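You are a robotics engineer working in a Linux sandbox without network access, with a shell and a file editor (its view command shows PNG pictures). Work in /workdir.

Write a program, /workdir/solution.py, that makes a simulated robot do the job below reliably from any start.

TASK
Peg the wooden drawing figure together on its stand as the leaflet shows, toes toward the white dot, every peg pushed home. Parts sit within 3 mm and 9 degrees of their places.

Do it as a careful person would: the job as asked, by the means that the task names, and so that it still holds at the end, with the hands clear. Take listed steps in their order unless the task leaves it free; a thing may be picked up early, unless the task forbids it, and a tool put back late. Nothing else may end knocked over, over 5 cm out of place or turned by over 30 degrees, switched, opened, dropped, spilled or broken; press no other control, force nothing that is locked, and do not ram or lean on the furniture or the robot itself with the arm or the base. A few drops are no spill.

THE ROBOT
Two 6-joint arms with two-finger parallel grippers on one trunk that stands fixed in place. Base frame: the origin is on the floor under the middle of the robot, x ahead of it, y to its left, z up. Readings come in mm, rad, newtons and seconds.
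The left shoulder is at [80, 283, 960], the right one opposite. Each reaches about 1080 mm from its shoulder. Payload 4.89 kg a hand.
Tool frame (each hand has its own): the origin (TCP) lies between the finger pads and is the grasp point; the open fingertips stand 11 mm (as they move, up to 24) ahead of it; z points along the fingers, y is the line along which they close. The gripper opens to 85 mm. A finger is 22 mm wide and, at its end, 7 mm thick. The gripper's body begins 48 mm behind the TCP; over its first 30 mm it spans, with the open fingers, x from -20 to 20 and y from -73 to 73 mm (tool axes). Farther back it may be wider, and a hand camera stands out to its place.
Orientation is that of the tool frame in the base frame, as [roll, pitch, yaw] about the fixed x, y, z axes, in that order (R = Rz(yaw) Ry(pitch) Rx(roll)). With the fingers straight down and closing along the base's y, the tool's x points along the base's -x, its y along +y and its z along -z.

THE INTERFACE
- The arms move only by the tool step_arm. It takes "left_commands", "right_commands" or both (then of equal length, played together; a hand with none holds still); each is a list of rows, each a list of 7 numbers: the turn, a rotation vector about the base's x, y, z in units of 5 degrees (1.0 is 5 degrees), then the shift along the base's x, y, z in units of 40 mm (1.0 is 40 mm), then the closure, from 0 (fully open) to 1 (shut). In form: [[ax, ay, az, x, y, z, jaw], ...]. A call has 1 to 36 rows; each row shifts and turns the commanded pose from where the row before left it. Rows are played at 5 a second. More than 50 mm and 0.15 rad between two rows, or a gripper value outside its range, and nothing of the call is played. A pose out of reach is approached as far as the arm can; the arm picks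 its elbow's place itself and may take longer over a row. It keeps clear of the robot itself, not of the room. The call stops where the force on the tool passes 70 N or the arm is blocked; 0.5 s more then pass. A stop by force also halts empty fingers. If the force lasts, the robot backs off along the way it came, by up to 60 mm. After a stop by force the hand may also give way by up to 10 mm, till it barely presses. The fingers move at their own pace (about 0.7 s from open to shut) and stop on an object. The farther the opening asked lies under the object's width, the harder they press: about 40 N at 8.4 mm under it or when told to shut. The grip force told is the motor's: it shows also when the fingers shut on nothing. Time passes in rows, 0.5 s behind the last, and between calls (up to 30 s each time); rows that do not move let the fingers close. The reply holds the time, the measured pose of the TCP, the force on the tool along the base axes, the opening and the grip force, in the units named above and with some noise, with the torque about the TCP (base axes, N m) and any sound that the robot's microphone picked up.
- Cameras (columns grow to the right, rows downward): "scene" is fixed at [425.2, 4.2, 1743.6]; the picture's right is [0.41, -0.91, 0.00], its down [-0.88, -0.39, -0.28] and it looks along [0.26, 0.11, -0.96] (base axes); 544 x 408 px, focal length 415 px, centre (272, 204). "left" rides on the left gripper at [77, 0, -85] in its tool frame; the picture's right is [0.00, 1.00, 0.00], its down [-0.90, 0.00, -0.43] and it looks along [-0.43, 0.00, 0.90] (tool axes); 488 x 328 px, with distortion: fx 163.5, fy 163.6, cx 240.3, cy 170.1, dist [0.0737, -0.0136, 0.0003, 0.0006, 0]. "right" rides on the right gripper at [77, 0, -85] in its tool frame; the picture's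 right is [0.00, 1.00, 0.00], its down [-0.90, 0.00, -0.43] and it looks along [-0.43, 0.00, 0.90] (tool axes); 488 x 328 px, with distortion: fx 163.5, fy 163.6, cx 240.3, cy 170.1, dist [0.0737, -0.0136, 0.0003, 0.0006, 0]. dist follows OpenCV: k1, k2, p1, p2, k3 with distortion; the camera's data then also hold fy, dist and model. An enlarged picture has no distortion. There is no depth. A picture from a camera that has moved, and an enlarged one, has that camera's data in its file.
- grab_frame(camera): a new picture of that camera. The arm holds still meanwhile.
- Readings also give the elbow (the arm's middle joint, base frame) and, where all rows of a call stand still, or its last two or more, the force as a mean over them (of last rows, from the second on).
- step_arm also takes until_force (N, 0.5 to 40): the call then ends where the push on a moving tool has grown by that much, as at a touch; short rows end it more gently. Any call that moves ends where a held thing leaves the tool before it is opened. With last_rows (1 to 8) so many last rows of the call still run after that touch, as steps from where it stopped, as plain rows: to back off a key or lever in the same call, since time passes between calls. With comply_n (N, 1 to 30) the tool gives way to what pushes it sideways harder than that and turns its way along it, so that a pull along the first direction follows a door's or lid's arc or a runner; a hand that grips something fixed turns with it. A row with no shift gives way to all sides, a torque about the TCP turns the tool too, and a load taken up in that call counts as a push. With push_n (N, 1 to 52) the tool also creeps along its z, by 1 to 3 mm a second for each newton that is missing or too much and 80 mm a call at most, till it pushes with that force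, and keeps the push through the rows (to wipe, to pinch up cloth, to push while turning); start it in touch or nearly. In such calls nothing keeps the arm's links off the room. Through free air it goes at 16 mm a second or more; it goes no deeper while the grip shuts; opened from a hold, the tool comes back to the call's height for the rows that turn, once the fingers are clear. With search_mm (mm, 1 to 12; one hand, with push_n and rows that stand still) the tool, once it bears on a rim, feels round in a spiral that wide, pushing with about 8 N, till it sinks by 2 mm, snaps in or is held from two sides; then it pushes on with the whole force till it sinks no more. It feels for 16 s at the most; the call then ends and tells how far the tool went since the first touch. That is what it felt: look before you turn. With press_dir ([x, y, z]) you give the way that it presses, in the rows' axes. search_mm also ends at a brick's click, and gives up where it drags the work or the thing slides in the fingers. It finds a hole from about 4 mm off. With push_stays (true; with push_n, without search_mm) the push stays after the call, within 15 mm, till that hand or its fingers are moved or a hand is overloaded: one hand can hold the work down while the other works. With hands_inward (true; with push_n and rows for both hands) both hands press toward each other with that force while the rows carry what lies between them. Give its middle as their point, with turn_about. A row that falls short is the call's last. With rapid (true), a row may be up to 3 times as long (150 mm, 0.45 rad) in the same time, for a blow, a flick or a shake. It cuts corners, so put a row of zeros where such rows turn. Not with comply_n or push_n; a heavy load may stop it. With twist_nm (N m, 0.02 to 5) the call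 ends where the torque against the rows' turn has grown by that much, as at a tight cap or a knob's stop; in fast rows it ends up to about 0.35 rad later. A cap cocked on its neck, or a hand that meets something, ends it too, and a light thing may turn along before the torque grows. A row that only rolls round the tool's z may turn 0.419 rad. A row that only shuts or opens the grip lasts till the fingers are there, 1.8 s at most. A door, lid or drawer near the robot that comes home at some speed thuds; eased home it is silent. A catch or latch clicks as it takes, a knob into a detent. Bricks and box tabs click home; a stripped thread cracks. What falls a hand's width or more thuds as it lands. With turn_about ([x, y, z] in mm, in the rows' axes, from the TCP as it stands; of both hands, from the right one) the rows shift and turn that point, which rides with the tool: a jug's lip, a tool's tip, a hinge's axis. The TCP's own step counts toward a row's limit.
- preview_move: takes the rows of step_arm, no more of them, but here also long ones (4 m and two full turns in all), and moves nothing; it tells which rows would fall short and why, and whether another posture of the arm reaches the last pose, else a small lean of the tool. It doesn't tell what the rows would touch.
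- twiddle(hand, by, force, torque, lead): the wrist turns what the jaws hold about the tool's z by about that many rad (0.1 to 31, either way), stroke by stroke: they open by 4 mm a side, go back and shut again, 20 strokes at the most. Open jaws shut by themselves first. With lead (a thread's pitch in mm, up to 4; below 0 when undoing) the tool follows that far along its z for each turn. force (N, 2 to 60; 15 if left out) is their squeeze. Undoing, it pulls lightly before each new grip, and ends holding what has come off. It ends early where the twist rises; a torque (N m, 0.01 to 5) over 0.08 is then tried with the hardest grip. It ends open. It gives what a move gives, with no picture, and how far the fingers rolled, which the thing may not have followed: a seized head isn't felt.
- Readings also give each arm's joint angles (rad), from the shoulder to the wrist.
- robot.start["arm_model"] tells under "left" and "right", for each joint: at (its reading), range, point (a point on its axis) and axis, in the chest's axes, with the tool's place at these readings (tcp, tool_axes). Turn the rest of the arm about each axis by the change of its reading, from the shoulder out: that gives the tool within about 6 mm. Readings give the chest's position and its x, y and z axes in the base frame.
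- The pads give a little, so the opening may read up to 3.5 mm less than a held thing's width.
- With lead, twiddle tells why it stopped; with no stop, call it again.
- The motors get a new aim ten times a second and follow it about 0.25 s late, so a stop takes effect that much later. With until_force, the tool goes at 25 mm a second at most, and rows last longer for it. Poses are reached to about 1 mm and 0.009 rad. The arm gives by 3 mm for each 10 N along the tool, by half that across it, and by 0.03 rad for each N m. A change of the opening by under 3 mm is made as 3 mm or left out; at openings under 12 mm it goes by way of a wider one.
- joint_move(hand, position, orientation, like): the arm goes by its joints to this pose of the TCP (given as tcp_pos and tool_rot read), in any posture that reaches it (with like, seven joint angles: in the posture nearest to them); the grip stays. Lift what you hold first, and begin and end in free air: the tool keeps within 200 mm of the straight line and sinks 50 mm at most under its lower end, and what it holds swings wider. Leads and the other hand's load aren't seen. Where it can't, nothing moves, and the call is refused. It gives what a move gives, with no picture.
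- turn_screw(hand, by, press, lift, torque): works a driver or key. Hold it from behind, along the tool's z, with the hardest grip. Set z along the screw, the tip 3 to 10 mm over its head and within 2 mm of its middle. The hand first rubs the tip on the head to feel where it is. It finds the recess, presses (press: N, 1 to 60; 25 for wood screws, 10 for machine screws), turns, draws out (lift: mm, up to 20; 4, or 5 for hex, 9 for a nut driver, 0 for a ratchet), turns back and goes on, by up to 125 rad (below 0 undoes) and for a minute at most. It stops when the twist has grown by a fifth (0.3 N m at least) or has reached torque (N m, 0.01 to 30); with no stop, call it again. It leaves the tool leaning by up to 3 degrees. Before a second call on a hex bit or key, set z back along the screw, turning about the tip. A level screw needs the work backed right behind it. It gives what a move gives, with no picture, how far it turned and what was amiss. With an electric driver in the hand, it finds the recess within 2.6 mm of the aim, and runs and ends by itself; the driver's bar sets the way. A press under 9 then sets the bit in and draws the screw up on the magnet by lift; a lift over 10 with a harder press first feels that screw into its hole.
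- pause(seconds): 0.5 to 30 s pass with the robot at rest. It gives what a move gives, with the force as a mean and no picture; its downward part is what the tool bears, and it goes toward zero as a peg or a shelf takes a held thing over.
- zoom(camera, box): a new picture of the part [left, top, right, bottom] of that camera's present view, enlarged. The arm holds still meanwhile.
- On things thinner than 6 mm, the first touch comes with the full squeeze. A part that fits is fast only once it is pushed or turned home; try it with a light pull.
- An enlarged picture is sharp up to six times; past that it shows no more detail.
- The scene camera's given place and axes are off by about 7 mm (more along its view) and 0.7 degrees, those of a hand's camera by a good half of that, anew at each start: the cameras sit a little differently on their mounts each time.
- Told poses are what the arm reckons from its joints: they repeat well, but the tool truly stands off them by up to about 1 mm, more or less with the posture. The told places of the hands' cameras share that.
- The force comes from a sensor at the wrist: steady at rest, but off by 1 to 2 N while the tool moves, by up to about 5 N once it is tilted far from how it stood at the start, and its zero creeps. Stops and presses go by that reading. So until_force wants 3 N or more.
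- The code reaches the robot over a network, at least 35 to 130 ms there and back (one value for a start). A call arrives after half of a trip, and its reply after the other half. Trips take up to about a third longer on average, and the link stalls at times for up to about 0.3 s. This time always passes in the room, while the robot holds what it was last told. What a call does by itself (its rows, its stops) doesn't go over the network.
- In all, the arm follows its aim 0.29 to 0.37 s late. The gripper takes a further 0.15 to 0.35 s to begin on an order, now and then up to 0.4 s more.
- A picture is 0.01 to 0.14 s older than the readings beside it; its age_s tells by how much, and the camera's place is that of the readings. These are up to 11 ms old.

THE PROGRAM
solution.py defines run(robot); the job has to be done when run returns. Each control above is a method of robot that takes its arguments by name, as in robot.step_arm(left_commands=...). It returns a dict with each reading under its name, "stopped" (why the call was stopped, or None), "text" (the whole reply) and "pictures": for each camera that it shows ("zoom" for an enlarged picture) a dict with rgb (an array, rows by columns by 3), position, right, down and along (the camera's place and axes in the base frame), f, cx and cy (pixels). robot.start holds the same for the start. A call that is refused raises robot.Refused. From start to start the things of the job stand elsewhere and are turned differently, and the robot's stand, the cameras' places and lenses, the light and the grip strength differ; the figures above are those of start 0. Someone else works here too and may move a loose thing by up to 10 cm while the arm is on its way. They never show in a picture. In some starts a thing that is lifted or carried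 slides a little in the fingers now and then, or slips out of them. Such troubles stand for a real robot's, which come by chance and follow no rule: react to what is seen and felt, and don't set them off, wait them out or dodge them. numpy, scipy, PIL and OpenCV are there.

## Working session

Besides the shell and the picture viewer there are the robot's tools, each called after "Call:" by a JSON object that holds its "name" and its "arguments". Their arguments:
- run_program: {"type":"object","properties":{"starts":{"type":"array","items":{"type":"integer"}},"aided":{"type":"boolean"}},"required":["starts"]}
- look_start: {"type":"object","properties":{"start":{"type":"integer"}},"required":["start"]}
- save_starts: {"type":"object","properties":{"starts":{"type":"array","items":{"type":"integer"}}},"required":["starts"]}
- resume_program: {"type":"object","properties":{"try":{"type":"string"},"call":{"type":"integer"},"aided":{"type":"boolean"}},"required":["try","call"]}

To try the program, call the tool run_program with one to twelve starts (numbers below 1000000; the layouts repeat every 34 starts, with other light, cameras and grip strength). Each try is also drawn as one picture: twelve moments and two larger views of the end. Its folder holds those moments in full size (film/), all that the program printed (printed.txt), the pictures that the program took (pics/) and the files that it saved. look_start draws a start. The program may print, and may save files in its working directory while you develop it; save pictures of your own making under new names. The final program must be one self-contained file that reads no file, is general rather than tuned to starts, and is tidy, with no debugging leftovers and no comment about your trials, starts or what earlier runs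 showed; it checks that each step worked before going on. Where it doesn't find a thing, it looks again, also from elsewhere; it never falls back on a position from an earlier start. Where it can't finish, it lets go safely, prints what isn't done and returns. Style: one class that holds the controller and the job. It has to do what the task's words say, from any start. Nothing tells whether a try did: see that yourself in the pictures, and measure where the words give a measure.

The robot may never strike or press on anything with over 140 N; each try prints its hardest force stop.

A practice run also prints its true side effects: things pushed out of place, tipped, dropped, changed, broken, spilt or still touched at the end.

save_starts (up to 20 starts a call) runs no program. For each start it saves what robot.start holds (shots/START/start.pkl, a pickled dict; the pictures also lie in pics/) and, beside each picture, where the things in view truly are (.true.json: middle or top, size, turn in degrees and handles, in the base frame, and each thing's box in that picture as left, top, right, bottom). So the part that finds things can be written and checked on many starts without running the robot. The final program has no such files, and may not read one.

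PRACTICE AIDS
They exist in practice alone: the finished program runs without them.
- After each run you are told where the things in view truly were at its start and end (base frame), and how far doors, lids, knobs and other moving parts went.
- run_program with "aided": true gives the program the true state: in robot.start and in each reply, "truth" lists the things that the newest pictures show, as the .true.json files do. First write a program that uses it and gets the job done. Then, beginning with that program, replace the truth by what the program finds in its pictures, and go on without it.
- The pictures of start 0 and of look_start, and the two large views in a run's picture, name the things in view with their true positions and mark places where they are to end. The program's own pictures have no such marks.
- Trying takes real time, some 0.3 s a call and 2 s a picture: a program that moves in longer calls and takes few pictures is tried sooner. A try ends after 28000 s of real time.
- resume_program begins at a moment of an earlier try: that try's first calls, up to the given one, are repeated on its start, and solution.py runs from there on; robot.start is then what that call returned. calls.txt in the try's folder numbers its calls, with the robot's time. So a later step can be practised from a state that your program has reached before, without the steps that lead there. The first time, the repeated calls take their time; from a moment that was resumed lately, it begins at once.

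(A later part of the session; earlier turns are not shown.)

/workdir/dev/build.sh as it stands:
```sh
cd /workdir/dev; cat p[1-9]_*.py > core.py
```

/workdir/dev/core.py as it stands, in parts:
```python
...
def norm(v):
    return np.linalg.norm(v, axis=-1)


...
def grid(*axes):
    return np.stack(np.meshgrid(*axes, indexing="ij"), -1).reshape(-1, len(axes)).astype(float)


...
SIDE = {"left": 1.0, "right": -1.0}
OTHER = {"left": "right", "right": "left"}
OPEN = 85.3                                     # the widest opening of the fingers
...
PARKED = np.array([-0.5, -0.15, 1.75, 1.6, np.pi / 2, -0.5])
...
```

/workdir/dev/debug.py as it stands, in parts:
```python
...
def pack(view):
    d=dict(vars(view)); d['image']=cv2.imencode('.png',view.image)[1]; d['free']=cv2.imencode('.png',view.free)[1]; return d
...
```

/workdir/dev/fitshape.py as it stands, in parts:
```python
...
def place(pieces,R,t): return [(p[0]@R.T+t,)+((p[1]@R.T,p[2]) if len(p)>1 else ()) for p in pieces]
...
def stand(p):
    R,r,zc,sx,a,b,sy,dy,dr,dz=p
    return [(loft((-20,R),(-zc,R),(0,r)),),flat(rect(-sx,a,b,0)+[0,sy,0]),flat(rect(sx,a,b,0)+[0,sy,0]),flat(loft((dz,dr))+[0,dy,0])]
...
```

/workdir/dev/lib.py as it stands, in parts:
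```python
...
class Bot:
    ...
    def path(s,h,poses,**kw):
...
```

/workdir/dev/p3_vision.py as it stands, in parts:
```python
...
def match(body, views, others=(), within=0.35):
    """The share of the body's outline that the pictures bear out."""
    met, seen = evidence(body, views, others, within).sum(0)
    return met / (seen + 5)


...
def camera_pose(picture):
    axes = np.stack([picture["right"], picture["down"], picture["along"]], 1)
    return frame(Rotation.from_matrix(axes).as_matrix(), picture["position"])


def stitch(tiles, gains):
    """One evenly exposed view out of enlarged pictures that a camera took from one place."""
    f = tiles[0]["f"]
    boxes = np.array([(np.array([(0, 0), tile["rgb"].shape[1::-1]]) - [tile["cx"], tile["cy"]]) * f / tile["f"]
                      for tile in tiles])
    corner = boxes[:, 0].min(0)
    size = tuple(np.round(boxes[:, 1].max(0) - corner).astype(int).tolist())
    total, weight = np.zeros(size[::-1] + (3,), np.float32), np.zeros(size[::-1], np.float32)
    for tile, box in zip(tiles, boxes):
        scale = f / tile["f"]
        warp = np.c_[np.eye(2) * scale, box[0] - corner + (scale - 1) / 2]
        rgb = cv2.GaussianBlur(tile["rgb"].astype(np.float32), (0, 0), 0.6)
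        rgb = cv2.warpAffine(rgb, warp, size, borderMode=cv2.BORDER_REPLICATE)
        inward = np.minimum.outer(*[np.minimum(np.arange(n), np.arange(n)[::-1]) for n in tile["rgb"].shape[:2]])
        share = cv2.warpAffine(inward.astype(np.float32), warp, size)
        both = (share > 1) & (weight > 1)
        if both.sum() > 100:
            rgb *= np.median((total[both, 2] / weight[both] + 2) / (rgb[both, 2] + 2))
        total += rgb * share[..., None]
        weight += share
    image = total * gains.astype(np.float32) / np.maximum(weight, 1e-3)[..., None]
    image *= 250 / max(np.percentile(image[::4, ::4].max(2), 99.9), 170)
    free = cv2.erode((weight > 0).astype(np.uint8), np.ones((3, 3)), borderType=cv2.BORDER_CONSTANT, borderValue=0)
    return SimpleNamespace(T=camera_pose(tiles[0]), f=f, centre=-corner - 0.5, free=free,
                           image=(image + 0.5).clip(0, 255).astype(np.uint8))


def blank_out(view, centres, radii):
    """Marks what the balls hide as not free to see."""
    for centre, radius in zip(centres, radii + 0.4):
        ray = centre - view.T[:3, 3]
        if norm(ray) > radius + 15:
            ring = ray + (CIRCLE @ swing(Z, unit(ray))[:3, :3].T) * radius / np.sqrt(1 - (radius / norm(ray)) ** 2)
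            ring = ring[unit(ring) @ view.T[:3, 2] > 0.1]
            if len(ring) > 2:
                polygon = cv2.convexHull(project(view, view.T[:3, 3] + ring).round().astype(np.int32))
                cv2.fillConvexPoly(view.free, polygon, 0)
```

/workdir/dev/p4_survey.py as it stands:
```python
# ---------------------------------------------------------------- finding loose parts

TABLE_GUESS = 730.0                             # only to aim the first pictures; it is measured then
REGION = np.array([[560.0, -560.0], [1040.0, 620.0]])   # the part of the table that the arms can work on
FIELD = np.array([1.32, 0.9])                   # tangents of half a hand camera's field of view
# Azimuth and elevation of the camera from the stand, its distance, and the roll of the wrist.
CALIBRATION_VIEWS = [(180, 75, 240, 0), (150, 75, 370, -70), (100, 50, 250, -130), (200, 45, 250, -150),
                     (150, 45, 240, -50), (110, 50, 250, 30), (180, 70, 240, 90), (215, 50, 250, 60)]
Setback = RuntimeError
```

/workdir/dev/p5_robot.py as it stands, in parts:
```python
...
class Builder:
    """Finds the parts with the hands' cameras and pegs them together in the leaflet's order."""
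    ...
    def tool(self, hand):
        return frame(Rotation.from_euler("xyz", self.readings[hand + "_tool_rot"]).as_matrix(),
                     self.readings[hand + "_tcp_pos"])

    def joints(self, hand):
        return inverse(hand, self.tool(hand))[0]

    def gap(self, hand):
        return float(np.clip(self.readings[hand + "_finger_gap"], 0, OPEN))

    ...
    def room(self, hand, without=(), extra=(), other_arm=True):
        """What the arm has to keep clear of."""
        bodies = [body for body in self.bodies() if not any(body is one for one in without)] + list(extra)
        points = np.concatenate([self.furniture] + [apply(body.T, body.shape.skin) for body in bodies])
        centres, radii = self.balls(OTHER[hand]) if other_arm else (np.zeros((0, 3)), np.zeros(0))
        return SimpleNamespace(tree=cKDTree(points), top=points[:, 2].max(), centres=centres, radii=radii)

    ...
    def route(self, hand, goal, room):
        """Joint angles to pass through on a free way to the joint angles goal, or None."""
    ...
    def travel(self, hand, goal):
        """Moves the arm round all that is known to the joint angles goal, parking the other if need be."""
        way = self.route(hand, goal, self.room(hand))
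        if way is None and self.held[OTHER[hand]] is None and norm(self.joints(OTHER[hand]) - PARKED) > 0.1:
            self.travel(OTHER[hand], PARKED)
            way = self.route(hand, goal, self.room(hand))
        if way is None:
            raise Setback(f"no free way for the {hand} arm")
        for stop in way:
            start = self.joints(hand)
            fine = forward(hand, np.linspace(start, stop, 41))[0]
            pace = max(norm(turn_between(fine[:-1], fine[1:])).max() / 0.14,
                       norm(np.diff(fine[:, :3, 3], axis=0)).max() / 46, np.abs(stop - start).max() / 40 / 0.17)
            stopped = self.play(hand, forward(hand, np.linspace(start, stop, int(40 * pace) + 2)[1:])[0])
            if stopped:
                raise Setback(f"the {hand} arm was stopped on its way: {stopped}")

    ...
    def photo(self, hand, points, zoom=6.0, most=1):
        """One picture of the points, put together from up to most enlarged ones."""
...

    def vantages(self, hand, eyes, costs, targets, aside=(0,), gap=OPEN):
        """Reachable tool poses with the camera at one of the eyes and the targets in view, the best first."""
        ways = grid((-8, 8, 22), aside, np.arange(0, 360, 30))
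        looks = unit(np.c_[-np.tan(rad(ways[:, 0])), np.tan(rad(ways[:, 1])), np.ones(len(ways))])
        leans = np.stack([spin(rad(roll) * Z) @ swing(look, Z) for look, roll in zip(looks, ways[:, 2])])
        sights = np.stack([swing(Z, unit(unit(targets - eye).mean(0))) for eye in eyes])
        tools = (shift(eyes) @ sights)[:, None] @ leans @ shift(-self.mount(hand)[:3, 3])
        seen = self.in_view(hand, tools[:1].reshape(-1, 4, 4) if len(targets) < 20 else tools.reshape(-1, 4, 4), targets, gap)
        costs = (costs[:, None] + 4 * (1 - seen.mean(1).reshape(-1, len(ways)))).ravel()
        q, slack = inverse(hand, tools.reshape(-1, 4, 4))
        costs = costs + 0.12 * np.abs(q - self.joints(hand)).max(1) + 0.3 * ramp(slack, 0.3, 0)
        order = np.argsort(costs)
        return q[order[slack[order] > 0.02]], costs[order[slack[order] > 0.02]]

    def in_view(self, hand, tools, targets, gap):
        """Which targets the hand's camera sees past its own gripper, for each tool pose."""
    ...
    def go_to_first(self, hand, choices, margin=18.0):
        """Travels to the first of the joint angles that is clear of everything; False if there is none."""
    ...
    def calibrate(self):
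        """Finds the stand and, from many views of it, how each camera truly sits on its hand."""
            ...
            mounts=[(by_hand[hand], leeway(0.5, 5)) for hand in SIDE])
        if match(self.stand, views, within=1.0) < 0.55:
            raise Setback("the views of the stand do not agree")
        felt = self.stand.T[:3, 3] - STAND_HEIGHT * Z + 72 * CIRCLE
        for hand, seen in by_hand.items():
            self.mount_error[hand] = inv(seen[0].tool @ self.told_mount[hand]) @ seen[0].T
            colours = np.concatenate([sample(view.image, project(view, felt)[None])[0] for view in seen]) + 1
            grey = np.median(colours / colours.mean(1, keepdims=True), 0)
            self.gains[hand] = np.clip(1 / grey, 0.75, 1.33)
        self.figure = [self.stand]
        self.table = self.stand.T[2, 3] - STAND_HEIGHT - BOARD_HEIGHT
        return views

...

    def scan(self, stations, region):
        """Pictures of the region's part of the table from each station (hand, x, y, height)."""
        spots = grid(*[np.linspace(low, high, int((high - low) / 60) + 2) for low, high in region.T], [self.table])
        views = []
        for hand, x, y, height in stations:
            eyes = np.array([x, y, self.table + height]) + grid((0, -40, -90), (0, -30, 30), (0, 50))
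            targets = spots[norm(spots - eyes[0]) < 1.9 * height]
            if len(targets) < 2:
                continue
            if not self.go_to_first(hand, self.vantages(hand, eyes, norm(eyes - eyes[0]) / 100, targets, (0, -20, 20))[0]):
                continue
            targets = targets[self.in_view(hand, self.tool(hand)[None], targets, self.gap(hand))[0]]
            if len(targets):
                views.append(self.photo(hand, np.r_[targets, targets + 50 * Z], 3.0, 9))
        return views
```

View /workdir/pics/s1.png

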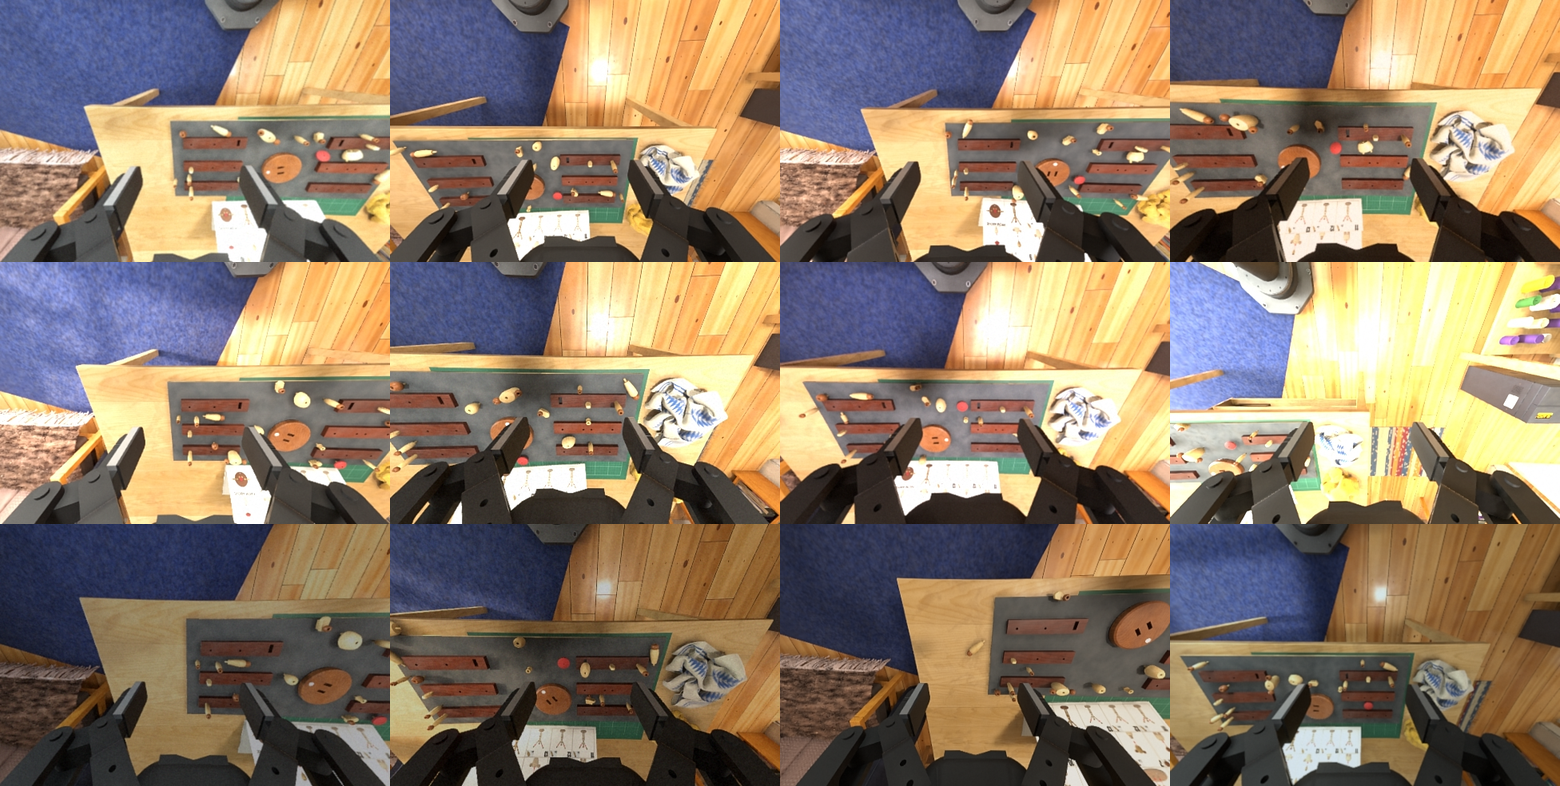

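```bash
cd /workdir && python - <<'E'
p='dev/p3_vision.py'; s=open(p).read()
a=s.index('def stitch'); b=s.index('def blank_out')
s=s[:a]+'''def stitch(tiles, gains):
    """One evenly exposed view out of enlarged pictures that a camera took from one place."""
    f = tiles[0]["f"]
    boxes = np.array([(np.array([(0, 0), tile["rgb"].shape[1::-1]]) - [tile["cx"], tile["cy"]]) * f / tile["f"]
                      for tile in tiles])
    corner = boxes[:, 0].min(0)
    size = tuple(np.round(boxes[:, 1].max(0) - corner).astype(int).tolist())
    total, weight = np.zeros(size[::-1] + (3,), np.float32), np.zeros(size[::-1], np.float32)
    exposures = []
    for tile, box in zip(tiles, boxes):
        scale = f / tile["f"]
        warp = np.c_[np.eye(2) * scale, box[0] - corner + (scale - 1) / 2]
        rgb = cv2.GaussianBlur(tile["rgb"].astype(np.float32), (0, 0), 0.6)
        rgb = cv2.warpAffine(rgb, warp, size, borderMode=cv2.BORDER_REPLICATE)
        inward = np.minimum.outer(*[np.minimum(np.arange(n), np.arange(n)[::-1]) for n in tile["rgb"].shape[:2]])
        share = cv2.warpAffine(inward.astype(np.float32), warp, size)
        both = (share > 1) & (weight > 1) & (rgb[..., 2] < 200)
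        exposures.append(np.median((total[both, 2] / weight[both] + 2) / (rgb[both, 2] + 2)) if both.any() else 1)
        total += rgb * (exposures[-1] * share)[..., None]
        weight += share
    image = total * gains.astype(np.float32) / np.maximum(weight * np.median(exposures), 1e-3)[..., None]
    free = cv2.erode((weight > 0).astype(np.uint8), np.ones((3, 3)), borderType=cv2.BORDER_CONSTANT, borderValue=0)
    return SimpleNamespace(T=camera_pose(tiles[0]), f=f, centre=-corner - 0.5, free=free,
                           image=(image + 0.5).clip(0, 255).astype(np.uint8))


'''+s[b:]
open(p,'w').write(s)

p='dev/p5_robot.py'; s=open(p).read()
s=s.replace('''    def vantages(self, hand, eyes, costs, targets, aside=(0,), gap=OPEN):''','''    def vantages(self, hand, eyes, costs, targets, aside=(0,), gap=OPEN, weights=None):''')
s=s.replace("4 * (1 - seen.mean(1).reshape(-1, len(ways)))","4 * (1 - np.average(seen, 1, weights).reshape(-1, len(ways)))")
s=s.replace("self.gains[hand] = np.clip(1 / grey, 0.75, 1.33)","self.gains[hand] = np.clip(grey.max() / grey, 1, 1.6)")
a=s.index('    def scan(')
s=s[:a]+'''    def scan(self, stations, region):
        """Pictures of the region's part of the table, taken from about each of the stations."""
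        spots = grid(*[np.linspace(low, high, int((high - low) / 60) + 2) for low, high in region.T], [self.table])
        views, times_seen = [], np.zeros(len(spots))
        for station in stations:
            hand = "left" if station[1] > 0 else "right"
            eyes = station + grid((0, -40, -90), (0, -30, 30), (0, 50))
            near = norm(spots - station) < 1.8 * (station[2] - self.table)
            if near.sum() < 2:
                continue
            self.travel(OTHER[hand], PARKED)
            choices = self.vantages(hand, eyes, norm(eyes - station) / 100, spots[near], (0, -20, 20),
                                    weights=0.6 ** times_seen[near])[0]
            if self.go_to_first(hand, choices):
                near &= self.in_view(hand, self.tool(hand)[None], spots, self.gap(hand))[0]
                if near.any():
                    views.append(self.photo(hand, np.r_[spots[near], spots[near] + 50 * Z], 3.0, 9))
                    times_seen += near
        return views
'''
s=s.replace('''        way = self.route(hand, goal, self.room(hand))
        if way is None and''','''        if np.abs(goal - self.joints(hand)).max() < 0.02:
            return
        way = self.route(hand, goal, self.room(hand))
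        if way is None and''')
open(p,'w').write(s)
p='dev/p4_survey.py'; s=open(p).read()
s=s.replace('Setback = ','''# Where the camera goes for a survey: x, y from the stand, and height over the table.
STATIONS = np.array([(540, 0, 270), (540, 240, 270), (560, 460, 270), (700, 330, 300), (880, 440, 270),
                     (880, 160, 270), (720, 0, 300), (880, -160, 270), (880, -480, 270), (700, -340, 300),
                     (560, -490, 270), (540, -240, 270)], float)
Setback = ''')
open(p,'w').write(s)
E
sh dev/build.sh
cat > solution.py <<'E'
import sys; sys.path.insert(0,'/workdir/dev')
from debug import *
def run(robot):
    t=time.time(); b=Builder(robot)
    for h in SIDE: b.travel(h,PARKED)
    cal=b.calibrate()
    y=b.stand.T[1,3]
    views=b.scan(STATIONS+[0,y,b.table],np.array([[570,y-520],[1020,y+450]]))
    print('cal',len(cal),round(match(b.stand,cal,within=1.0),2),'scan',len(views),round(time.time()-t))
    pickle.dump(dict(cal=[pack(v) for v in cal],views=[pack(v) for v in views],stand=b.stand.T,gains=b.gains,table=b.table),open('survey.pkl','wb'))
E
(for i in $(seq 1 30); do sleep 8; free -m | sed -n 2p; uptime; ps -eo rss,pcpu,cmd --sort=-rss | head -3 | cut -c1-100; done > /tmp/load.txt 2>&1 &)
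```

```text
(no output)
```

Call:
{"name": "run_program", "arguments": {"starts": [0,1,2,4,11,12,14,15,16,18,19,13]}}

```text
start 0: the program ran to its end; ended at 162 s after 179 calls; force stops 0; side effects: none; picture: runs/010_start0/film.png
truly, at the start (base frame, mm): figure stand middle [805.0, 150.0, 748.0], turned -90.0 degrees; wooden foot middle [724.0, 257.0, 753.0], turned 148.0 degrees; wooden shin middle [690.0, 463.0, 772.0], turned -90.0 degrees; wooden thigh middle [649.0, 498.0, 747.0], turned 127.0 degrees; wooden foot middle [914.0, 27.0, 753.0], turned 2.0 degrees; wooden shin middle [880.0, -163.0, 772.0], turned -90.0 degrees; wooden thigh middle [938.0, -137.0, 747.0], turned 171.0 degrees; wooden pelvis middle [827.0, 325.0, 757.0], turned 108.0 degrees; waist ball middle [642.0, -81.0, 752.0], turned 54.0 degrees; wooden chest middle [656.0, 188.0, 767.0], turned -69.0 degrees; wooden neck middle [752.0, 387.0, 750.0], turned 74.0 degrees; wooden head middle [699.0, 79.0, 758.0], turned -80.0 degrees; red beret middle [915.0, 164.0, 749.0], turned -22.0 degrees; wooden upper arm middle [845.0, 396.0, 764.0], turned 169.0 degrees; wooden forearm middle [644.0, 362.0, 760.0], turned -178.0 degrees; wooden hand middle [690.0, 385.0, 758.0], turned -90.0 degrees
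truly, at the end (base frame, mm): figure stand middle [805.0, 150.0, 748.0], turned -90.0 degrees; wooden foot middle [724.0, 257.0, 753.0], turned 148.0 degrees; wooden shin middle [690.0, 463.0, 772.0], turned -90.0 degrees; wooden thigh middle [649.0, 498.0, 747.0], turned 127.0 degrees; wooden foot middle [914.0, 27.0, 753.0], turned 2.0 degrees; wooden shin middle [880.0, -163.0, 772.0], turned -90.0 degrees; wooden thigh middle [938.0, -137.0, 747.0], turned 171.0 degrees; wooden pelvis middle [827.0, 325.0, 757.0], turned 108.0 degrees; waist ball middle [642.0, -81.0, 752.0], turned 54.0 degrees; wooden chest middle [656.0, 188.0, 767.0], turned -69.0 degrees; wooden neck middle [752.0, 387.0, 750.0], turned 74.0 degrees; wooden head middle [699.0, 79.0, 758.0], turned -80.0 degrees; red beret middle [915.0, 164.0, 749.0], turned -22.0 degrees; wooden upper arm middle [845.0, 396.0, 764.0], turned 169.0 degrees; wooden forearm middle [644.0, 362.0, 760.0], turned -178.0 degrees; wooden hand middle [690.0, 385.0, 758.0], turned -90.0 degrees
cal 16 0.91 scan 12 164

start 1: the program ran to its end; ended at 176 s after 179 calls; force stops 0; side effects: none; picture: runs/010_start1/film.png
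truly, at the start (base frame, mm): figure stand middle [689.0, 54.0, 748.0], turned 131.0 degrees; wooden foot middle [738.0, 262.0, 753.0], turned -171.0 degrees; wooden shin middle [690.0, 363.0, 772.0], turned -90.0 degrees; wooden thigh middle [630.0, 386.0, 747.0], turned 177.0 degrees; wooden foot middle [611.0, -172.0, 753.0], turned -17.0 degrees; wooden shin middle [879.0, -263.0, 772.0], turned -90.0 degrees; wooden thigh middle [750.0, -377.0, 739.0], turned 44.0 degrees; wooden pelvis middle [823.0, 155.0, 757.0], turned -136.0 degrees; waist ball middle [913.0, -300.0, 752.0], turned -115.0 degrees; wooden chest middle [879.0, -107.0, 769.0], turned -90.0 degrees; wooden neck middle [897.0, 125.0, 750.0], turned -40.0 degrees; wooden head middle [883.0, 19.0, 758.0], turned 3.0 degrees; red beret middle [829.0, 279.0, 749.0], turned -165.0 degrees; wooden upper arm middle [674.0, 166.0, 764.0], turned 134.0 degrees; wooden forearm middle [614.0, 348.0, 760.0], turned -71.0 degrees; wooden hand middle [690.0, 285.0, 758.0], turned -90.0 degrees
truly, at the end (base frame, mm): figure stand middle [689.0, 54.0, 748.0], turned 131.0 degrees; wooden foot middle [738.0, 262.0, 753.0], turned -171.0 degrees; wooden shin middle [690.0, 363.0, 772.0], turned -90.0 degrees; wooden thigh middle [630.0, 386.0, 747.0], turned 177.0 degrees; wooden foot middle [611.0, -172.0, 753.0], turned -17.0 degrees; wooden shin middle [879.0, -263.0, 772.0], turned -90.0 degrees; wooden thigh middle [750.0, -377.0, 739.0], turned 44.0 degrees; wooden pelvis middle [823.0, 155.0, 757.0], turned -136.0 degrees; waist ball middle [913.0, -300.0, 752.0], turned -115.0 degrees; wooden chest middle [879.0, -107.0, 769.0], turned -90.0 degrees; wooden neck middle [897.0, 125.0, 750.0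], turned -40.0 degrees; wooden head middle [883.0, 19.0, 758.0], turned 3.0 degrees; red beret middle [829.0, 279.0, 749.0], turned -165.0 degrees; wooden upper arm middle [674.0, 166.0, 764.0], turned 134.0 degrees; wooden forearm middle [614.0, 348.0, 760.0], turned -71.0 degrees; wooden hand middle [690.0, 285.0, 758.0], turned -90.0 degrees
cal 16 0.95 scan 12 166

start 2: the program ran to its end; ended at 193 s after 181 calls; force stops 0; side effects: none; picture: runs/010_start2/film.png
truly, at the start (base frame, mm): figure stand middle [830.0, -9.0, 748.0], turned -177.0 degrees; wooden foot middle [665.0, -15.0, 753.0], turned -60.0 degrees; wooden shin middle [690.0, 313.0, 772.0], turned -90.0 degrees; wooden thigh middle [812.0, 322.0, 747.0], turned 170.0 degrees; wooden foot middle [619.0, -42.0, 753.0], turned 8.0 degrees; wooden shin middle [880.0, -313.0, 772.0], turned -90.0 degrees; wooden thigh middle [652.0, -218.0, 747.0], turned 179.0 degrees; wooden pelvis middle [679.0, 32.0, 757.0], turned 12.0 degrees; waist ball middle [654.0, -325.0, 752.0], turned -32.0 degrees; wooden chest middle [829.0, -157.0, 751.0], turned 83.0 degrees; wooden neck middle [739.0, 113.0, 750.0], turned 128.0 degrees; wooden head middle [926.0, -62.0, 758.0], turned 78.0 degrees; red beret middle [685.0, 102.0, 749.0], turned -112.0 degrees; wooden upper arm middle [737.0, 164.0, 764.0], turned 126.0 degrees; wooden forearm middle [777.0, 361.0, 760.0], turned 38.0 degrees; wooden hand middle [690.0, 235.0, 758.0], turned -90.0 degrees
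truly, at the end (base frame, mm): figure stand middle [830.0, -9.0, 748.0], turned -177.0 degrees; wooden foot middle [665.0, -15.0, 753.0], turned -60.0 degrees; wooden shin middle [690.0, 313.0, 772.0], turned -90.0 degrees; wooden thigh middle [812.0, 322.0, 747.0], turned 170.0 degrees; wooden foot middle [619.0, -42.0, 753.0], turned 8.0 degrees; wooden shin middle [880.0, -313.0, 772.0], turned -90.0 degrees; wooden thigh middle [652.0, -218.0, 747.0], turned 179.0 degrees; wooden pelvis middle [679.0, 32.0, 757.0], turned 12.0 degrees; waist ball middle [654.0, -325.0, 752.0], turned -32.0 degrees; wooden chest middle [829.0, -157.0, 751.0], turned 83.0 degrees; wooden neck middle [739.0, 113.0, 750.0], turned 128.0 degrees; wooden head middle [926.0, -62.0, 758.0], turned 78.0 degrees; red beret middle [685.0, 102.0, 749.0], turned -112.0 degrees; wooden upper arm middle [737.0, 164.0, 764.0], turned 126.0 degrees; wooden forearm middle [777.0, 361.0, 760.0], turned 38.0 degrees; wooden hand middle [690.0, 235.0, 758.0], turned -90.0 degrees
cal 16 0.92 scan 12 180

start 4: the program ran to its end; ended at 178 s after 174 calls; force stops 0; side effects: none; picture: runs/010_start4/film.png
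truly, at the start (base frame, mm): figure stand middle [839.0, 117.0, 748.0], turned 73.0 degrees; wooden foot middle [883.0, 256.0, 753.0], turned 132.0 degrees; wooden shin middle [740.0, 413.0, 772.0], turned -90.0 degrees; wooden thigh middle [884.0, 421.0, 747.0], turned 39.0 degrees; wooden foot middle [660.0, 105.0, 753.0], turned -118.0 degrees; wooden shin middle [930.0, -213.0, 772.0], turned -90.0 degrees; wooden thigh middle [918.0, -250.0, 748.0], turned -85.0 degrees; wooden pelvis middle [890.0, 309.0, 758.0], turned -21.0 degrees; waist ball middle [720.0, -251.0, 752.0], turned -19.0 degrees; wooden chest middle [883.0, -21.0, 767.0], turned 171.0 degrees; wooden neck middle [736.0, 179.0, 750.0], turned 91.0 degrees; wooden head middle [709.0, 4.0, 758.0], turned 55.0 degrees; red beret middle [961.0, 355.0, 748.0], turned 95.0 degrees; wooden upper arm middle [785.0, 250.0, 764.0], turned -81.0 degrees; wooden forearm middle [676.0, 255.0, 760.0], turned -177.0 degrees; wooden hand middle [740.0, 335.0, 758.0], turned -90.0 degrees
truly, at the end (base frame, mm): figure stand middle [839.0, 117.0, 748.0], turned 73.0 degrees; wooden foot middle [883.0, 256.0, 753.0], turned 132.0 degrees; wooden shin middle [740.0, 413.0, 772.0], turned -90.0 degrees; wooden thigh middle [884.0, 421.0, 747.0], turned 39.0 degrees; wooden foot middle [660.0, 105.0, 753.0], turned -118.0 degrees; wooden shin middle [930.0, -213.0, 772.0], turned -90.0 degrees; wooden thigh middle [918.0, -250.0, 748.0], turned -85.0 degrees; wooden pelvis middle [890.0, 309.0, 758.0], turned -21.0 degrees; waist ball middle [720.0, -251.0, 752.0], turned -19.0 degrees; wooden chest middle [883.0, -21.0, 767.0], turned 171.0 degrees; wooden neck middle [736.0, 179.0, 750.0], turned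 91.0 degrees; wooden head middle [709.0, 4.0, 758.0], turned 55.0 degrees; red beret middle [961.0, 355.0, 748.0], turned 95.0 degrees; wooden upper arm middle [785.0, 250.0, 764.0], turned -81.0 degrees; wooden forearm middle [676.0, 255.0, 760.0], turned -177.0 degrees; wooden hand middle [740.0, 335.0, 758.0], turned -90.0 degrees
cal 16 0.89 scan 12 175

start 11: the program ran to its end; ended at 178 s after 176 calls; force stops 0; side effects: none; picture: runs/010_start11/film.png
truly, at the start (base frame, mm): figure stand middle [775.0, 186.0, 748.0], turned -17.0 degrees; wooden foot middle [958.0, 172.0, 753.0], turned -158.0 degrees; wooden shin middle [740.0, 463.0, 772.0], turned -90.0 degrees; wooden thigh middle [944.0, 507.0, 747.0], turned -101.0 degrees; wooden foot middle [766.0, 31.0, 753.0], turned 15.0 degrees; wooden shin middle [930.0, -163.0, 772.0], turned -90.0 degrees; wooden thigh middle [972.0, -107.0, 749.0], turned 81.0 degrees; wooden pelvis middle [787.0, 306.0, 757.0], turned -167.0 degrees; waist ball middle [841.0, -208.0, 752.0], turned -122.0 degrees; wooden chest middle [657.0, -52.0, 759.0], turned 130.0 degrees; wooden neck middle [880.0, 165.0, 750.0], turned 146.0 degrees; wooden head middle [656.0, -197.0, 750.0], turned 56.0 degrees; red beret middle [969.0, 361.0, 748.0], turned -152.0 degrees; wooden upper arm middle [889.0, 380.0, 764.0], turned -39.0 degrees; wooden forearm middle [675.0, 177.0, 760.0], turned 60.0 degrees; wooden hand middle [740.0, 385.0, 758.0], turned -90.0 degrees
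truly, at the end (base frame, mm): figure stand middle [775.0, 186.0, 748.0], turned -17.0 degrees; wooden foot middle [958.0, 172.0, 753.0], turned -158.0 degrees; wooden shin middle [740.0, 463.0, 772.0], turned -90.0 degrees; wooden thigh middle [944.0, 507.0, 747.0], turned -101.0 degrees; wooden foot middle [766.0, 31.0, 753.0], turned 15.0 degrees; wooden shin middle [930.0, -163.0, 772.0], turned -90.0 degrees; wooden thigh middle [972.0, -107.0, 749.0], turned 81.0 degrees; wooden pelvis middle [787.0, 306.0, 757.0], turned -167.0 degrees; waist ball middle [841.0, -208.0, 752.0], turned -122.0 degrees; wooden chest middle [657.0, -52.0, 759.0], turned 130.0 degrees; wooden neck middle [880.0, 165.0, 750.0], turned 146.0 degrees; wooden head middle [656.0, -197.0, 750.0], turned 56.0 degrees; red beret middle [969.0, 361.0, 748.0], turned -152.0 degrees; wooden upper arm middle [889.0, 380.0, 764.0], turned -39.0 degrees; wooden forearm middle [675.0, 177.0, 760.0], turned 60.0 degrees; wooden hand middle [740.0, 385.0, 758.0], turned -90.0 degrees
cal 16 0.87 scan 12 169

start 12: the program ran to its end; ended at 178 s after 181 calls; force stops 0; side effects: none; picture: runs/010_start12/film.png
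truly, at the start (base frame, mm): figure stand middle [850.0, 89.0, 748.0], turned -8.0 degrees; wooden foot middle [728.0, 307.0, 753.0], turned -125.0 degrees; wooden shin middle [690.0, 413.0, 772.0], turned -90.0 degrees; wooden thigh middle [627.0, 416.0, 747.0], turned 71.0 degrees; wooden foot middle [684.0, 59.0, 753.0], turned -20.0 degrees; wooden shin middle [880.0, -213.0, 772.0], turned -90.0 degrees; wooden thigh middle [826.0, -143.0, 747.0], turned -157.0 degrees; wooden pelvis middle [826.0, 329.0, 757.0], turned -27.0 degrees; waist ball middle [624.0, -271.0, 752.0], turned 0.0 degrees; wooden chest middle [686.0, -12.0, 767.0], turned 172.0 degrees; wooden neck middle [805.0, 185.0, 750.0], turned 78.0 degrees; wooden head middle [629.0, 65.0, 758.0], turned -15.0 degrees; red beret middle [909.0, 299.0, 748.0], turned -153.0 degrees; wooden upper arm middle [847.0, 226.0, 764.0], turned 98.0 degrees; wooden forearm middle [633.0, 176.0, 760.0], turned -13.0 degrees; wooden hand middle [690.0, 335.0, 758.0], turned -90.0 degrees
truly, at the end (base frame, mm): figure stand middle [850.0, 89.0, 748.0], turned -8.0 degrees; wooden foot middle [728.0, 307.0, 753.0], turned -125.0 degrees; wooden shin middle [690.0, 413.0, 772.0], turned -90.0 degrees; wooden thigh middle [627.0, 416.0, 747.0], turned 71.0 degrees; wooden foot middle [684.0, 59.0, 753.0], turned -20.0 degrees; wooden shin middle [880.0, -213.0, 772.0], turned -90.0 degrees; wooden thigh middle [826.0, -143.0, 747.0], turned -157.0 degrees; wooden pelvis middle [826.0, 329.0, 757.0], turned -27.0 degrees; waist ball middle [624.0, -271.0, 752.0], turned 0.0 degrees; wooden chest middle [686.0, -12.0, 767.0], turned 172.0 degrees; wooden neck middle [805.0, 185.0, 750.0], turned 78.0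 degrees; wooden head middle [629.0, 65.0, 758.0], turned -15.0 degrees; red beret middle [909.0, 299.0, 748.0], turned -153.0 degrees; wooden upper arm middle [847.0, 226.0, 764.0], turned 98.0 degrees; wooden forearm middle [633.0, 176.0, 760.0], turned -13.0 degrees; wooden hand middle [690.0, 335.0, 758.0], turned -90.0 degrees
cal 16 0.86 scan 12 168

start 14: the program ran to its end; ended at 184 s after 184 calls; force stops 0; side effects: none; picture: runs/010_start14/film.png
truly, at the start (base frame, mm): figure stand middle [852.0, -30.0, 748.0], turned -18.0 degrees; wooden foot middle [974.0, 98.0, 753.0], turned -166.0 degrees; wooden shin middle [740.0, 263.0, 772.0], turned -90.0 degrees; wooden thigh middle [799.0, 272.0, 747.0], turned -13.0 degrees; wooden foot middle [671.0, -109.0, 753.0], turned -81.0 degrees; wooden shin middle [930.0, -363.0, 772.0], turned -90.0 degrees; wooden thigh middle [778.0, -286.0, 747.0], turned 176.0 degrees; wooden pelvis middle [710.0, -42.0, 757.0], turned 15.0 degrees; waist ball middle [895.0, -274.0, 752.0], turned 18.0 degrees; wooden chest middle [930.0, -207.0, 769.0], turned -90.0 degrees; wooden neck middle [890.0, 82.0, 750.0], turned 3.0 degrees; wooden head middle [818.0, -141.0, 758.0], turned 130.0 degrees; red beret middle [972.0, 178.0, 749.0], turned 2.0 degrees; wooden upper arm middle [716.0, 35.0, 764.0], turned -145.0 degrees; wooden forearm middle [961.0, 266.0, 760.0], turned 20.0 degrees; wooden hand middle [740.0, 185.0, 758.0], turned -90.0 degrees
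truly, at the end (base frame, mm): figure stand middle [852.0, -30.0, 748.0], turned -18.0 degrees; wooden foot middle [974.0, 98.0, 753.0], turned -166.0 degrees; wooden shin middle [740.0, 263.0, 772.0], turned -90.0 degrees; wooden thigh middle [799.0, 272.0, 747.0], turned -13.0 degrees; wooden foot middle [671.0, -109.0, 753.0], turned -81.0 degrees; wooden shin middle [930.0, -363.0, 772.0], turned -90.0 degrees; wooden thigh middle [778.0, -286.0, 747.0], turned 176.0 degrees; wooden pelvis middle [710.0, -42.0, 757.0], turned 15.0 degrees; waist ball middle [895.0, -274.0, 752.0], turned 18.0 degrees; wooden chest middle [930.0, -207.0, 769.0], turned -90.0 degrees; wooden neck middle [890.0, 82.0, 750.0], turned 3.0 degrees; wooden head middle [818.0, -141.0, 758.0], turned 130.0 degrees; red beret middle [972.0, 178.0, 749.0], turned 2.0 degrees; wooden upper arm middle [716.0, 35.0, 764.0], turned -145.0 degrees; wooden forearm middle [961.0, 266.0, 760.0], turned 20.0 degrees; wooden hand middle [740.0, 185.0, 758.0], turned -90.0 degrees
cal 16 0.86 scan 12 179

start 15: the program ran to its end; ended at 156 s after 177 calls; force stops 0; side effects: none; picture: runs/010_start15/film.png
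truly, at the start (base frame, mm): figure stand middle [713.0, 178.0, 748.0], turned 107.0 degrees; wooden foot middle [955.0, 223.0, 753.0], turned 70.0 degrees; wooden shin middle [740.0, 463.0, 772.0], turned -90.0 degrees; wooden thigh middle [967.0, 418.0, 747.0], turned 28.0 degrees; wooden foot middle [843.0, 56.0, 753.0], turned 141.0 degrees; wooden shin middle [930.0, -163.0, 772.0], turned -90.0 degrees; wooden thigh middle [790.0, -99.0, 752.0], turned 91.0 degrees; wooden pelvis middle [881.0, 350.0, 757.0], turned 121.0 degrees; waist ball middle [678.0, -175.0, 752.0], turned -62.0 degrees; wooden chest middle [730.0, 58.0, 767.0], turned 20.0 degrees; wooden neck middle [791.0, 324.0, 745.0], turned -78.0 degrees; wooden head middle [663.0, -62.0, 758.0], turned 127.0 degrees; red beret middle [842.0, 256.0, 749.0], turned -20.0 degrees; wooden upper arm middle [854.0, 212.0, 764.0], turned -6.0 degrees; wooden forearm middle [665.0, 381.0, 760.0], turned -64.0 degrees; wooden hand middle [740.0, 385.0, 758.0], turned -90.0 degrees
truly, at the end (base frame, mm): figure stand middle [713.0, 178.0, 748.0], turned 107.0 degrees; wooden foot middle [955.0, 223.0, 753.0], turned 70.0 degrees; wooden shin middle [740.0, 463.0, 772.0], turned -90.0 degrees; wooden thigh middle [967.0, 418.0, 747.0], turned 28.0 degrees; wooden foot middle [843.0, 56.0, 753.0], turned 141.0 degrees; wooden shin middle [930.0, -163.0, 772.0], turned -90.0 degrees; wooden thigh middle [790.0, -99.0, 752.0], turned 91.0 degrees; wooden pelvis middle [881.0, 350.0, 757.0], turned 121.0 degrees; waist ball middle [678.0, -175.0, 752.0], turned -62.0 degrees; wooden chest middle [730.0, 58.0, 767.0], turned 20.0 degrees; wooden neck middle [791.0, 324.0, 745.0], turned -78.0 degrees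; wooden head middle [663.0, -62.0, 758.0], turned 127.0 degrees; red beret middle [842.0, 256.0, 749.0], turned -20.0 degrees; wooden upper arm middle [854.0, 212.0, 764.0], turned -6.0 degrees; wooden forearm middle [665.0, 381.0, 760.0], turned -64.0 degrees; wooden hand middle [740.0, 385.0, 758.0], turned -90.0 degrees
cal 16 0.8 scan 12 159

start 16: the program ran to its end; ended at 181 s after 186 calls; force stops 0; side effects: none; picture: runs/010_start16/film.png
truly, at the start (base frame, mm): figure stand middle [725.0, -6.0, 748.0], turned 10.0 degrees; wooden foot middle [912.0, 158.0, 753.0], turned 1.0 degrees; wooden shin middle [690.0, 313.0, 772.0], turned -90.0 degrees; wooden thigh middle [851.0, 349.0, 747.0], turned 143.0 degrees; wooden foot middle [833.0, -92.0, 753.0], turned -94.0 degrees; wooden shin middle [880.0, -313.0, 772.0], turned -90.0 degrees; wooden thigh middle [589.0, -395.0, 739.0], turned -154.0 degrees; wooden pelvis middle [835.0, 221.0, 752.0], turned 91.0 degrees; waist ball middle [944.0, -373.0, 744.0], turned -146.0 degrees; wooden chest middle [880.0, -157.0, 769.0], turned -90.0 degrees; wooden neck middle [917.0, 1.0, 750.0], turned -42.0 degrees; wooden head middle [604.0, 2.0, 750.0], turned -73.0 degrees; red beret middle [882.0, 100.0, 749.0], turned 42.0 degrees; wooden upper arm middle [833.0, 165.0, 764.0], turned -14.0 degrees; wooden forearm middle [621.0, 263.0, 760.0], turned -148.0 degrees; wooden hand middle [690.0, 235.0, 758.0], turned -90.0 degrees
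truly, at the end (base frame, mm): figure stand middle [725.0, -6.0, 748.0], turned 10.0 degrees; wooden foot middle [912.0, 158.0, 753.0], turned 1.0 degrees; wooden shin middle [690.0, 313.0, 772.0], turned -90.0 degrees; wooden thigh middle [851.0, 349.0, 747.0], turned 143.0 degrees; wooden foot middle [833.0, -92.0, 753.0], turned -94.0 degrees; wooden shin middle [880.0, -313.0, 772.0], turned -90.0 degrees; wooden thigh middle [589.0, -395.0, 739.0], turned -154.0 degrees; wooden pelvis middle [835.0, 221.0, 752.0], turned 91.0 degrees; waist ball middle [944.0, -373.0, 744.0], turned -146.0 degrees; wooden chest middle [880.0, -157.0, 769.0], turned -90.0 degrees; wooden neck middle [917.0, 1.0, 750.0], turned -42.0 degrees; wooden head middle [604.0, 2.0, 750.0], turned -73.0 degrees; red beret middle [882.0, 100.0, 749.0], turned 42.0 degrees; wooden upper arm middle [833.0, 165.0, 764.0], turned -14.0 degrees; wooden forearm middle [621.0, 263.0, 760.0], turned -148.0 degrees; wooden hand middle [690.0, 235.0, 758.0], turned -90.0 degrees
cal 16 0.94 scan 12 172

start 18: the program ran to its end; ended at 173 s after 182 calls; force stops 0; side effects: none; picture: runs/010_start18/film.png
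truly, at the start (base frame, mm): figure stand middle [894.0, 18.0, 748.0], turned -91.0 degrees; wooden foot middle [917.0, 113.0, 753.0], turned 91.0 degrees; wooden shin middle [740.0, 313.0, 772.0], turned -90.0 degrees; wooden thigh middle [996.0, 330.0, 765.0], turned 93.0 degrees; wooden foot middle [703.0, -88.0, 753.0], turned -32.0 degrees; wooden shin middle [930.0, -313.0, 772.0], turned -90.0 degrees; wooden thigh middle [797.0, -322.0, 747.0], turned -3.0 degrees; wooden pelvis middle [766.0, -18.0, 757.0], turned 163.0 degrees; waist ball middle [788.0, -267.0, 752.0], turned 127.0 degrees; wooden chest middle [781.0, -122.0, 751.0], turned 81.0 degrees; wooden neck middle [865.0, 168.0, 750.0], turned 106.0 degrees; wooden head middle [681.0, -18.0, 758.0], turned -170.0 degrees; red beret middle [780.0, 227.0, 749.0], turned -97.0 degrees; wooden upper arm middle [757.0, 76.0, 764.0], turned 60.0 degrees; wooden forearm middle [678.0, 227.0, 760.0], turned -56.0 degrees; wooden hand middle [740.0, 235.0, 758.0], turned -90.0 degrees
truly, at the end (base frame, mm): figure stand middle [894.0, 18.0, 748.0], turned -91.0 degrees; wooden foot middle [917.0, 113.0, 753.0], turned 91.0 degrees; wooden shin middle [740.0, 313.0, 772.0], turned -90.0 degrees; wooden thigh middle [996.0, 330.0, 765.0], turned 93.0 degrees; wooden foot middle [703.0, -88.0, 753.0], turned -32.0 degrees; wooden shin middle [930.0, -313.0, 772.0], turned -90.0 degrees; wooden thigh middle [797.0, -322.0, 747.0], turned -3.0 degrees; wooden pelvis middle [766.0, -18.0, 757.0], turned 163.0 degrees; waist ball middle [788.0, -267.0, 752.0], turned 127.0 degrees; wooden chest middle [781.0, -122.0, 751.0], turned 81.0 degrees; wooden neck middle [865.0, 168.0, 750.0], turned 106.0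 degrees; wooden head middle [681.0, -18.0, 758.0], turned -170.0 degrees; red beret middle [780.0, 227.0, 749.0], turned -97.0 degrees; wooden upper arm middle [757.0, 76.0, 764.0], turned 60.0 degrees; wooden forearm middle [678.0, 227.0, 760.0], turned -56.0 degrees; wooden hand middle [740.0, 235.0, 758.0], turned -90.0 degrees
cal 16 0.89 scan 12 169

start 19: the program ran to its end; ended at 159 s after 175 calls; force stops 0; side effects: none; picture: runs/010_start19/film.png
truly, at the start (base frame, mm): figure stand middle [786.0, 6.0, 748.0], turned 13.0 degrees; wooden foot middle [663.0, 83.0, 753.0], turned -74.0 degrees; wooden shin middle [690.0, 313.0, 772.0], turned -90.0 degrees; wooden thigh middle [814.0, 354.0, 747.0], turned 65.0 degrees; wooden foot middle [847.0, -126.0, 753.0], turned -64.0 degrees; wooden shin middle [880.0, -313.0, 772.0], turned -90.0 degrees; wooden thigh middle [640.0, -219.0, 747.0], turned 154.0 degrees; wooden pelvis middle [728.0, 208.0, 752.0], turned -68.0 degrees; waist ball middle [648.0, -338.0, 752.0], turned -46.0 degrees; wooden chest middle [646.0, -89.0, 767.0], turned 60.0 degrees; wooden neck middle [891.0, -5.0, 750.0], turned 58.0 degrees; wooden head middle [915.0, -64.0, 758.0], turned -18.0 degrees; red beret middle [734.0, 122.0, 748.0], turned 152.0 degrees; wooden upper arm middle [665.0, 20.0, 764.0], turned -173.0 degrees; wooden forearm middle [659.0, 208.0, 760.0], turned -169.0 degrees; wooden hand middle [690.0, 235.0, 758.0], turned -90.0 degrees
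truly, at the end (base frame, mm): figure stand middle [786.0, 6.0, 748.0], turned 13.0 degrees; wooden foot middle [663.0, 83.0, 753.0], turned -74.0 degrees; wooden shin middle [690.0, 313.0, 772.0], turned -90.0 degrees; wooden thigh middle [814.0, 354.0, 747.0], turned 65.0 degrees; wooden foot middle [847.0, -126.0, 753.0], turned -64.0 degrees; wooden shin middle [880.0, -313.0, 772.0], turned -90.0 degrees; wooden thigh middle [640.0, -219.0, 747.0], turned 154.0 degrees; wooden pelvis middle [728.0, 208.0, 752.0], turned -68.0 degrees; waist ball middle [648.0, -338.0, 752.0], turned -46.0 degrees; wooden chest middle [646.0, -89.0, 767.0], turned 60.0 degrees; wooden neck middle [891.0, -5.0, 750.0], turned 58.0 degrees; wooden head middle [915.0, -64.0, 758.0], turned -18.0 degrees; red beret middle [734.0, 122.0, 748.0], turned 152.0 degrees; wooden upper arm middle [665.0, 20.0, 764.0], turned -173.0 degrees; wooden forearm middle [659.0, 208.0, 760.0], turned -169.0 degrees; wooden hand middle [690.0, 235.0, 758.0], turned -90.0 degrees
cal 16 0.93 scan 12 155

start 13: the program ran to its end; ended at 189 s after 184 calls; force stops 0; side effects: none; picture: runs/010_start13/film.png
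truly, at the start (base frame, mm): figure stand middle [901.0, -41.0, 748.0], turned 5.0 degrees; wooden foot middle [879.0, 136.0, 753.0], turned 28.0 degrees; wooden shin middle [740.0, 263.0, 772.0], turned -90.0 degrees; wooden thigh middle [863.0, 305.0, 747.0], turned -107.0 degrees; wooden foot middle [662.0, -97.0, 753.0], turned -17.0 degrees; wooden shin middle [930.0, -363.0, 772.0], turned -90.0 degrees; wooden thigh middle [685.0, -284.0, 747.0], turned 43.0 degrees; wooden pelvis middle [889.0, 85.0, 758.0], turned -177.0 degrees; waist ball middle [907.0, -450.0, 738.0], turned 156.0 degrees; wooden chest middle [776.0, -88.0, 767.0], turned 60.0 degrees; wooden neck middle [979.0, 163.0, 750.0], turned -34.0 degrees; wooden head middle [663.0, -337.0, 758.0], turned -104.0 degrees; red beret middle [753.0, 33.0, 749.0], turned 117.0 degrees; wooden upper arm middle [814.0, 58.0, 764.0], turned 103.0 degrees; wooden forearm middle [697.0, 140.0, 760.0], turned 86.0 degrees; wooden hand middle [740.0, 185.0, 758.0], turned -90.0 degrees
truly, at the end (base frame, mm): figure stand middle [901.0, -41.0, 748.0], turned 5.0 degrees; wooden foot middle [879.0, 136.0, 753.0], turned 28.0 degrees; wooden shin middle [740.0, 263.0, 772.0], turned -90.0 degrees; wooden thigh middle [863.0, 305.0, 747.0], turned -107.0 degrees; wooden foot middle [662.0, -97.0, 753.0], turned -17.0 degrees; wooden shin middle [930.0, -363.0, 772.0], turned -90.0 degrees; wooden thigh middle [685.0, -284.0, 747.0], turned 43.0 degrees; wooden pelvis middle [889.0, 85.0, 758.0], turned -177.0 degrees; waist ball middle [907.0, -450.0, 738.0], turned 156.0 degrees; wooden chest middle [776.0, -88.0, 767.0], turned 60.0 degrees; wooden neck middle [979.0, 163.0, 750.0], turned -34.0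 degrees; wooden head middle [663.0, -337.0, 758.0], turned -104.0 degrees; red beret middle [753.0, 33.0, 749.0], turned 117.0 degrees; wooden upper arm middle [814.0, 58.0, 764.0], turned 103.0 degrees; wooden forearm middle [697.0, 140.0, 760.0], turned 86.0 degrees; wooden hand middle [740.0, 185.0, 758.0], turned -90.0 degrees
cal 12 0.74 scan 12 176
```

```bash
sed -n '51,55p;96,100p;131,135p' /tmp/load.txt
```

```text
Mem:            3984        1256        2542          13         408        2728
 21:09:13 up 47 min,  0 users,  load average: 0.27, 0.16, 0.10
  RSS %CPU CMD
Mem:            3984        2196        1582          13         430        1787
 21:10:25 up 48 min,  0 users,  load average: 2.04, 0.63, 0.26
  RSS %CPU CMD
Mem:            3984        1333        2180          13         699        2651
 21:11:22 up 49 min,  0 users,  load average: 2.32, 1.02, 0.42
  RSS %CPU CMD
```

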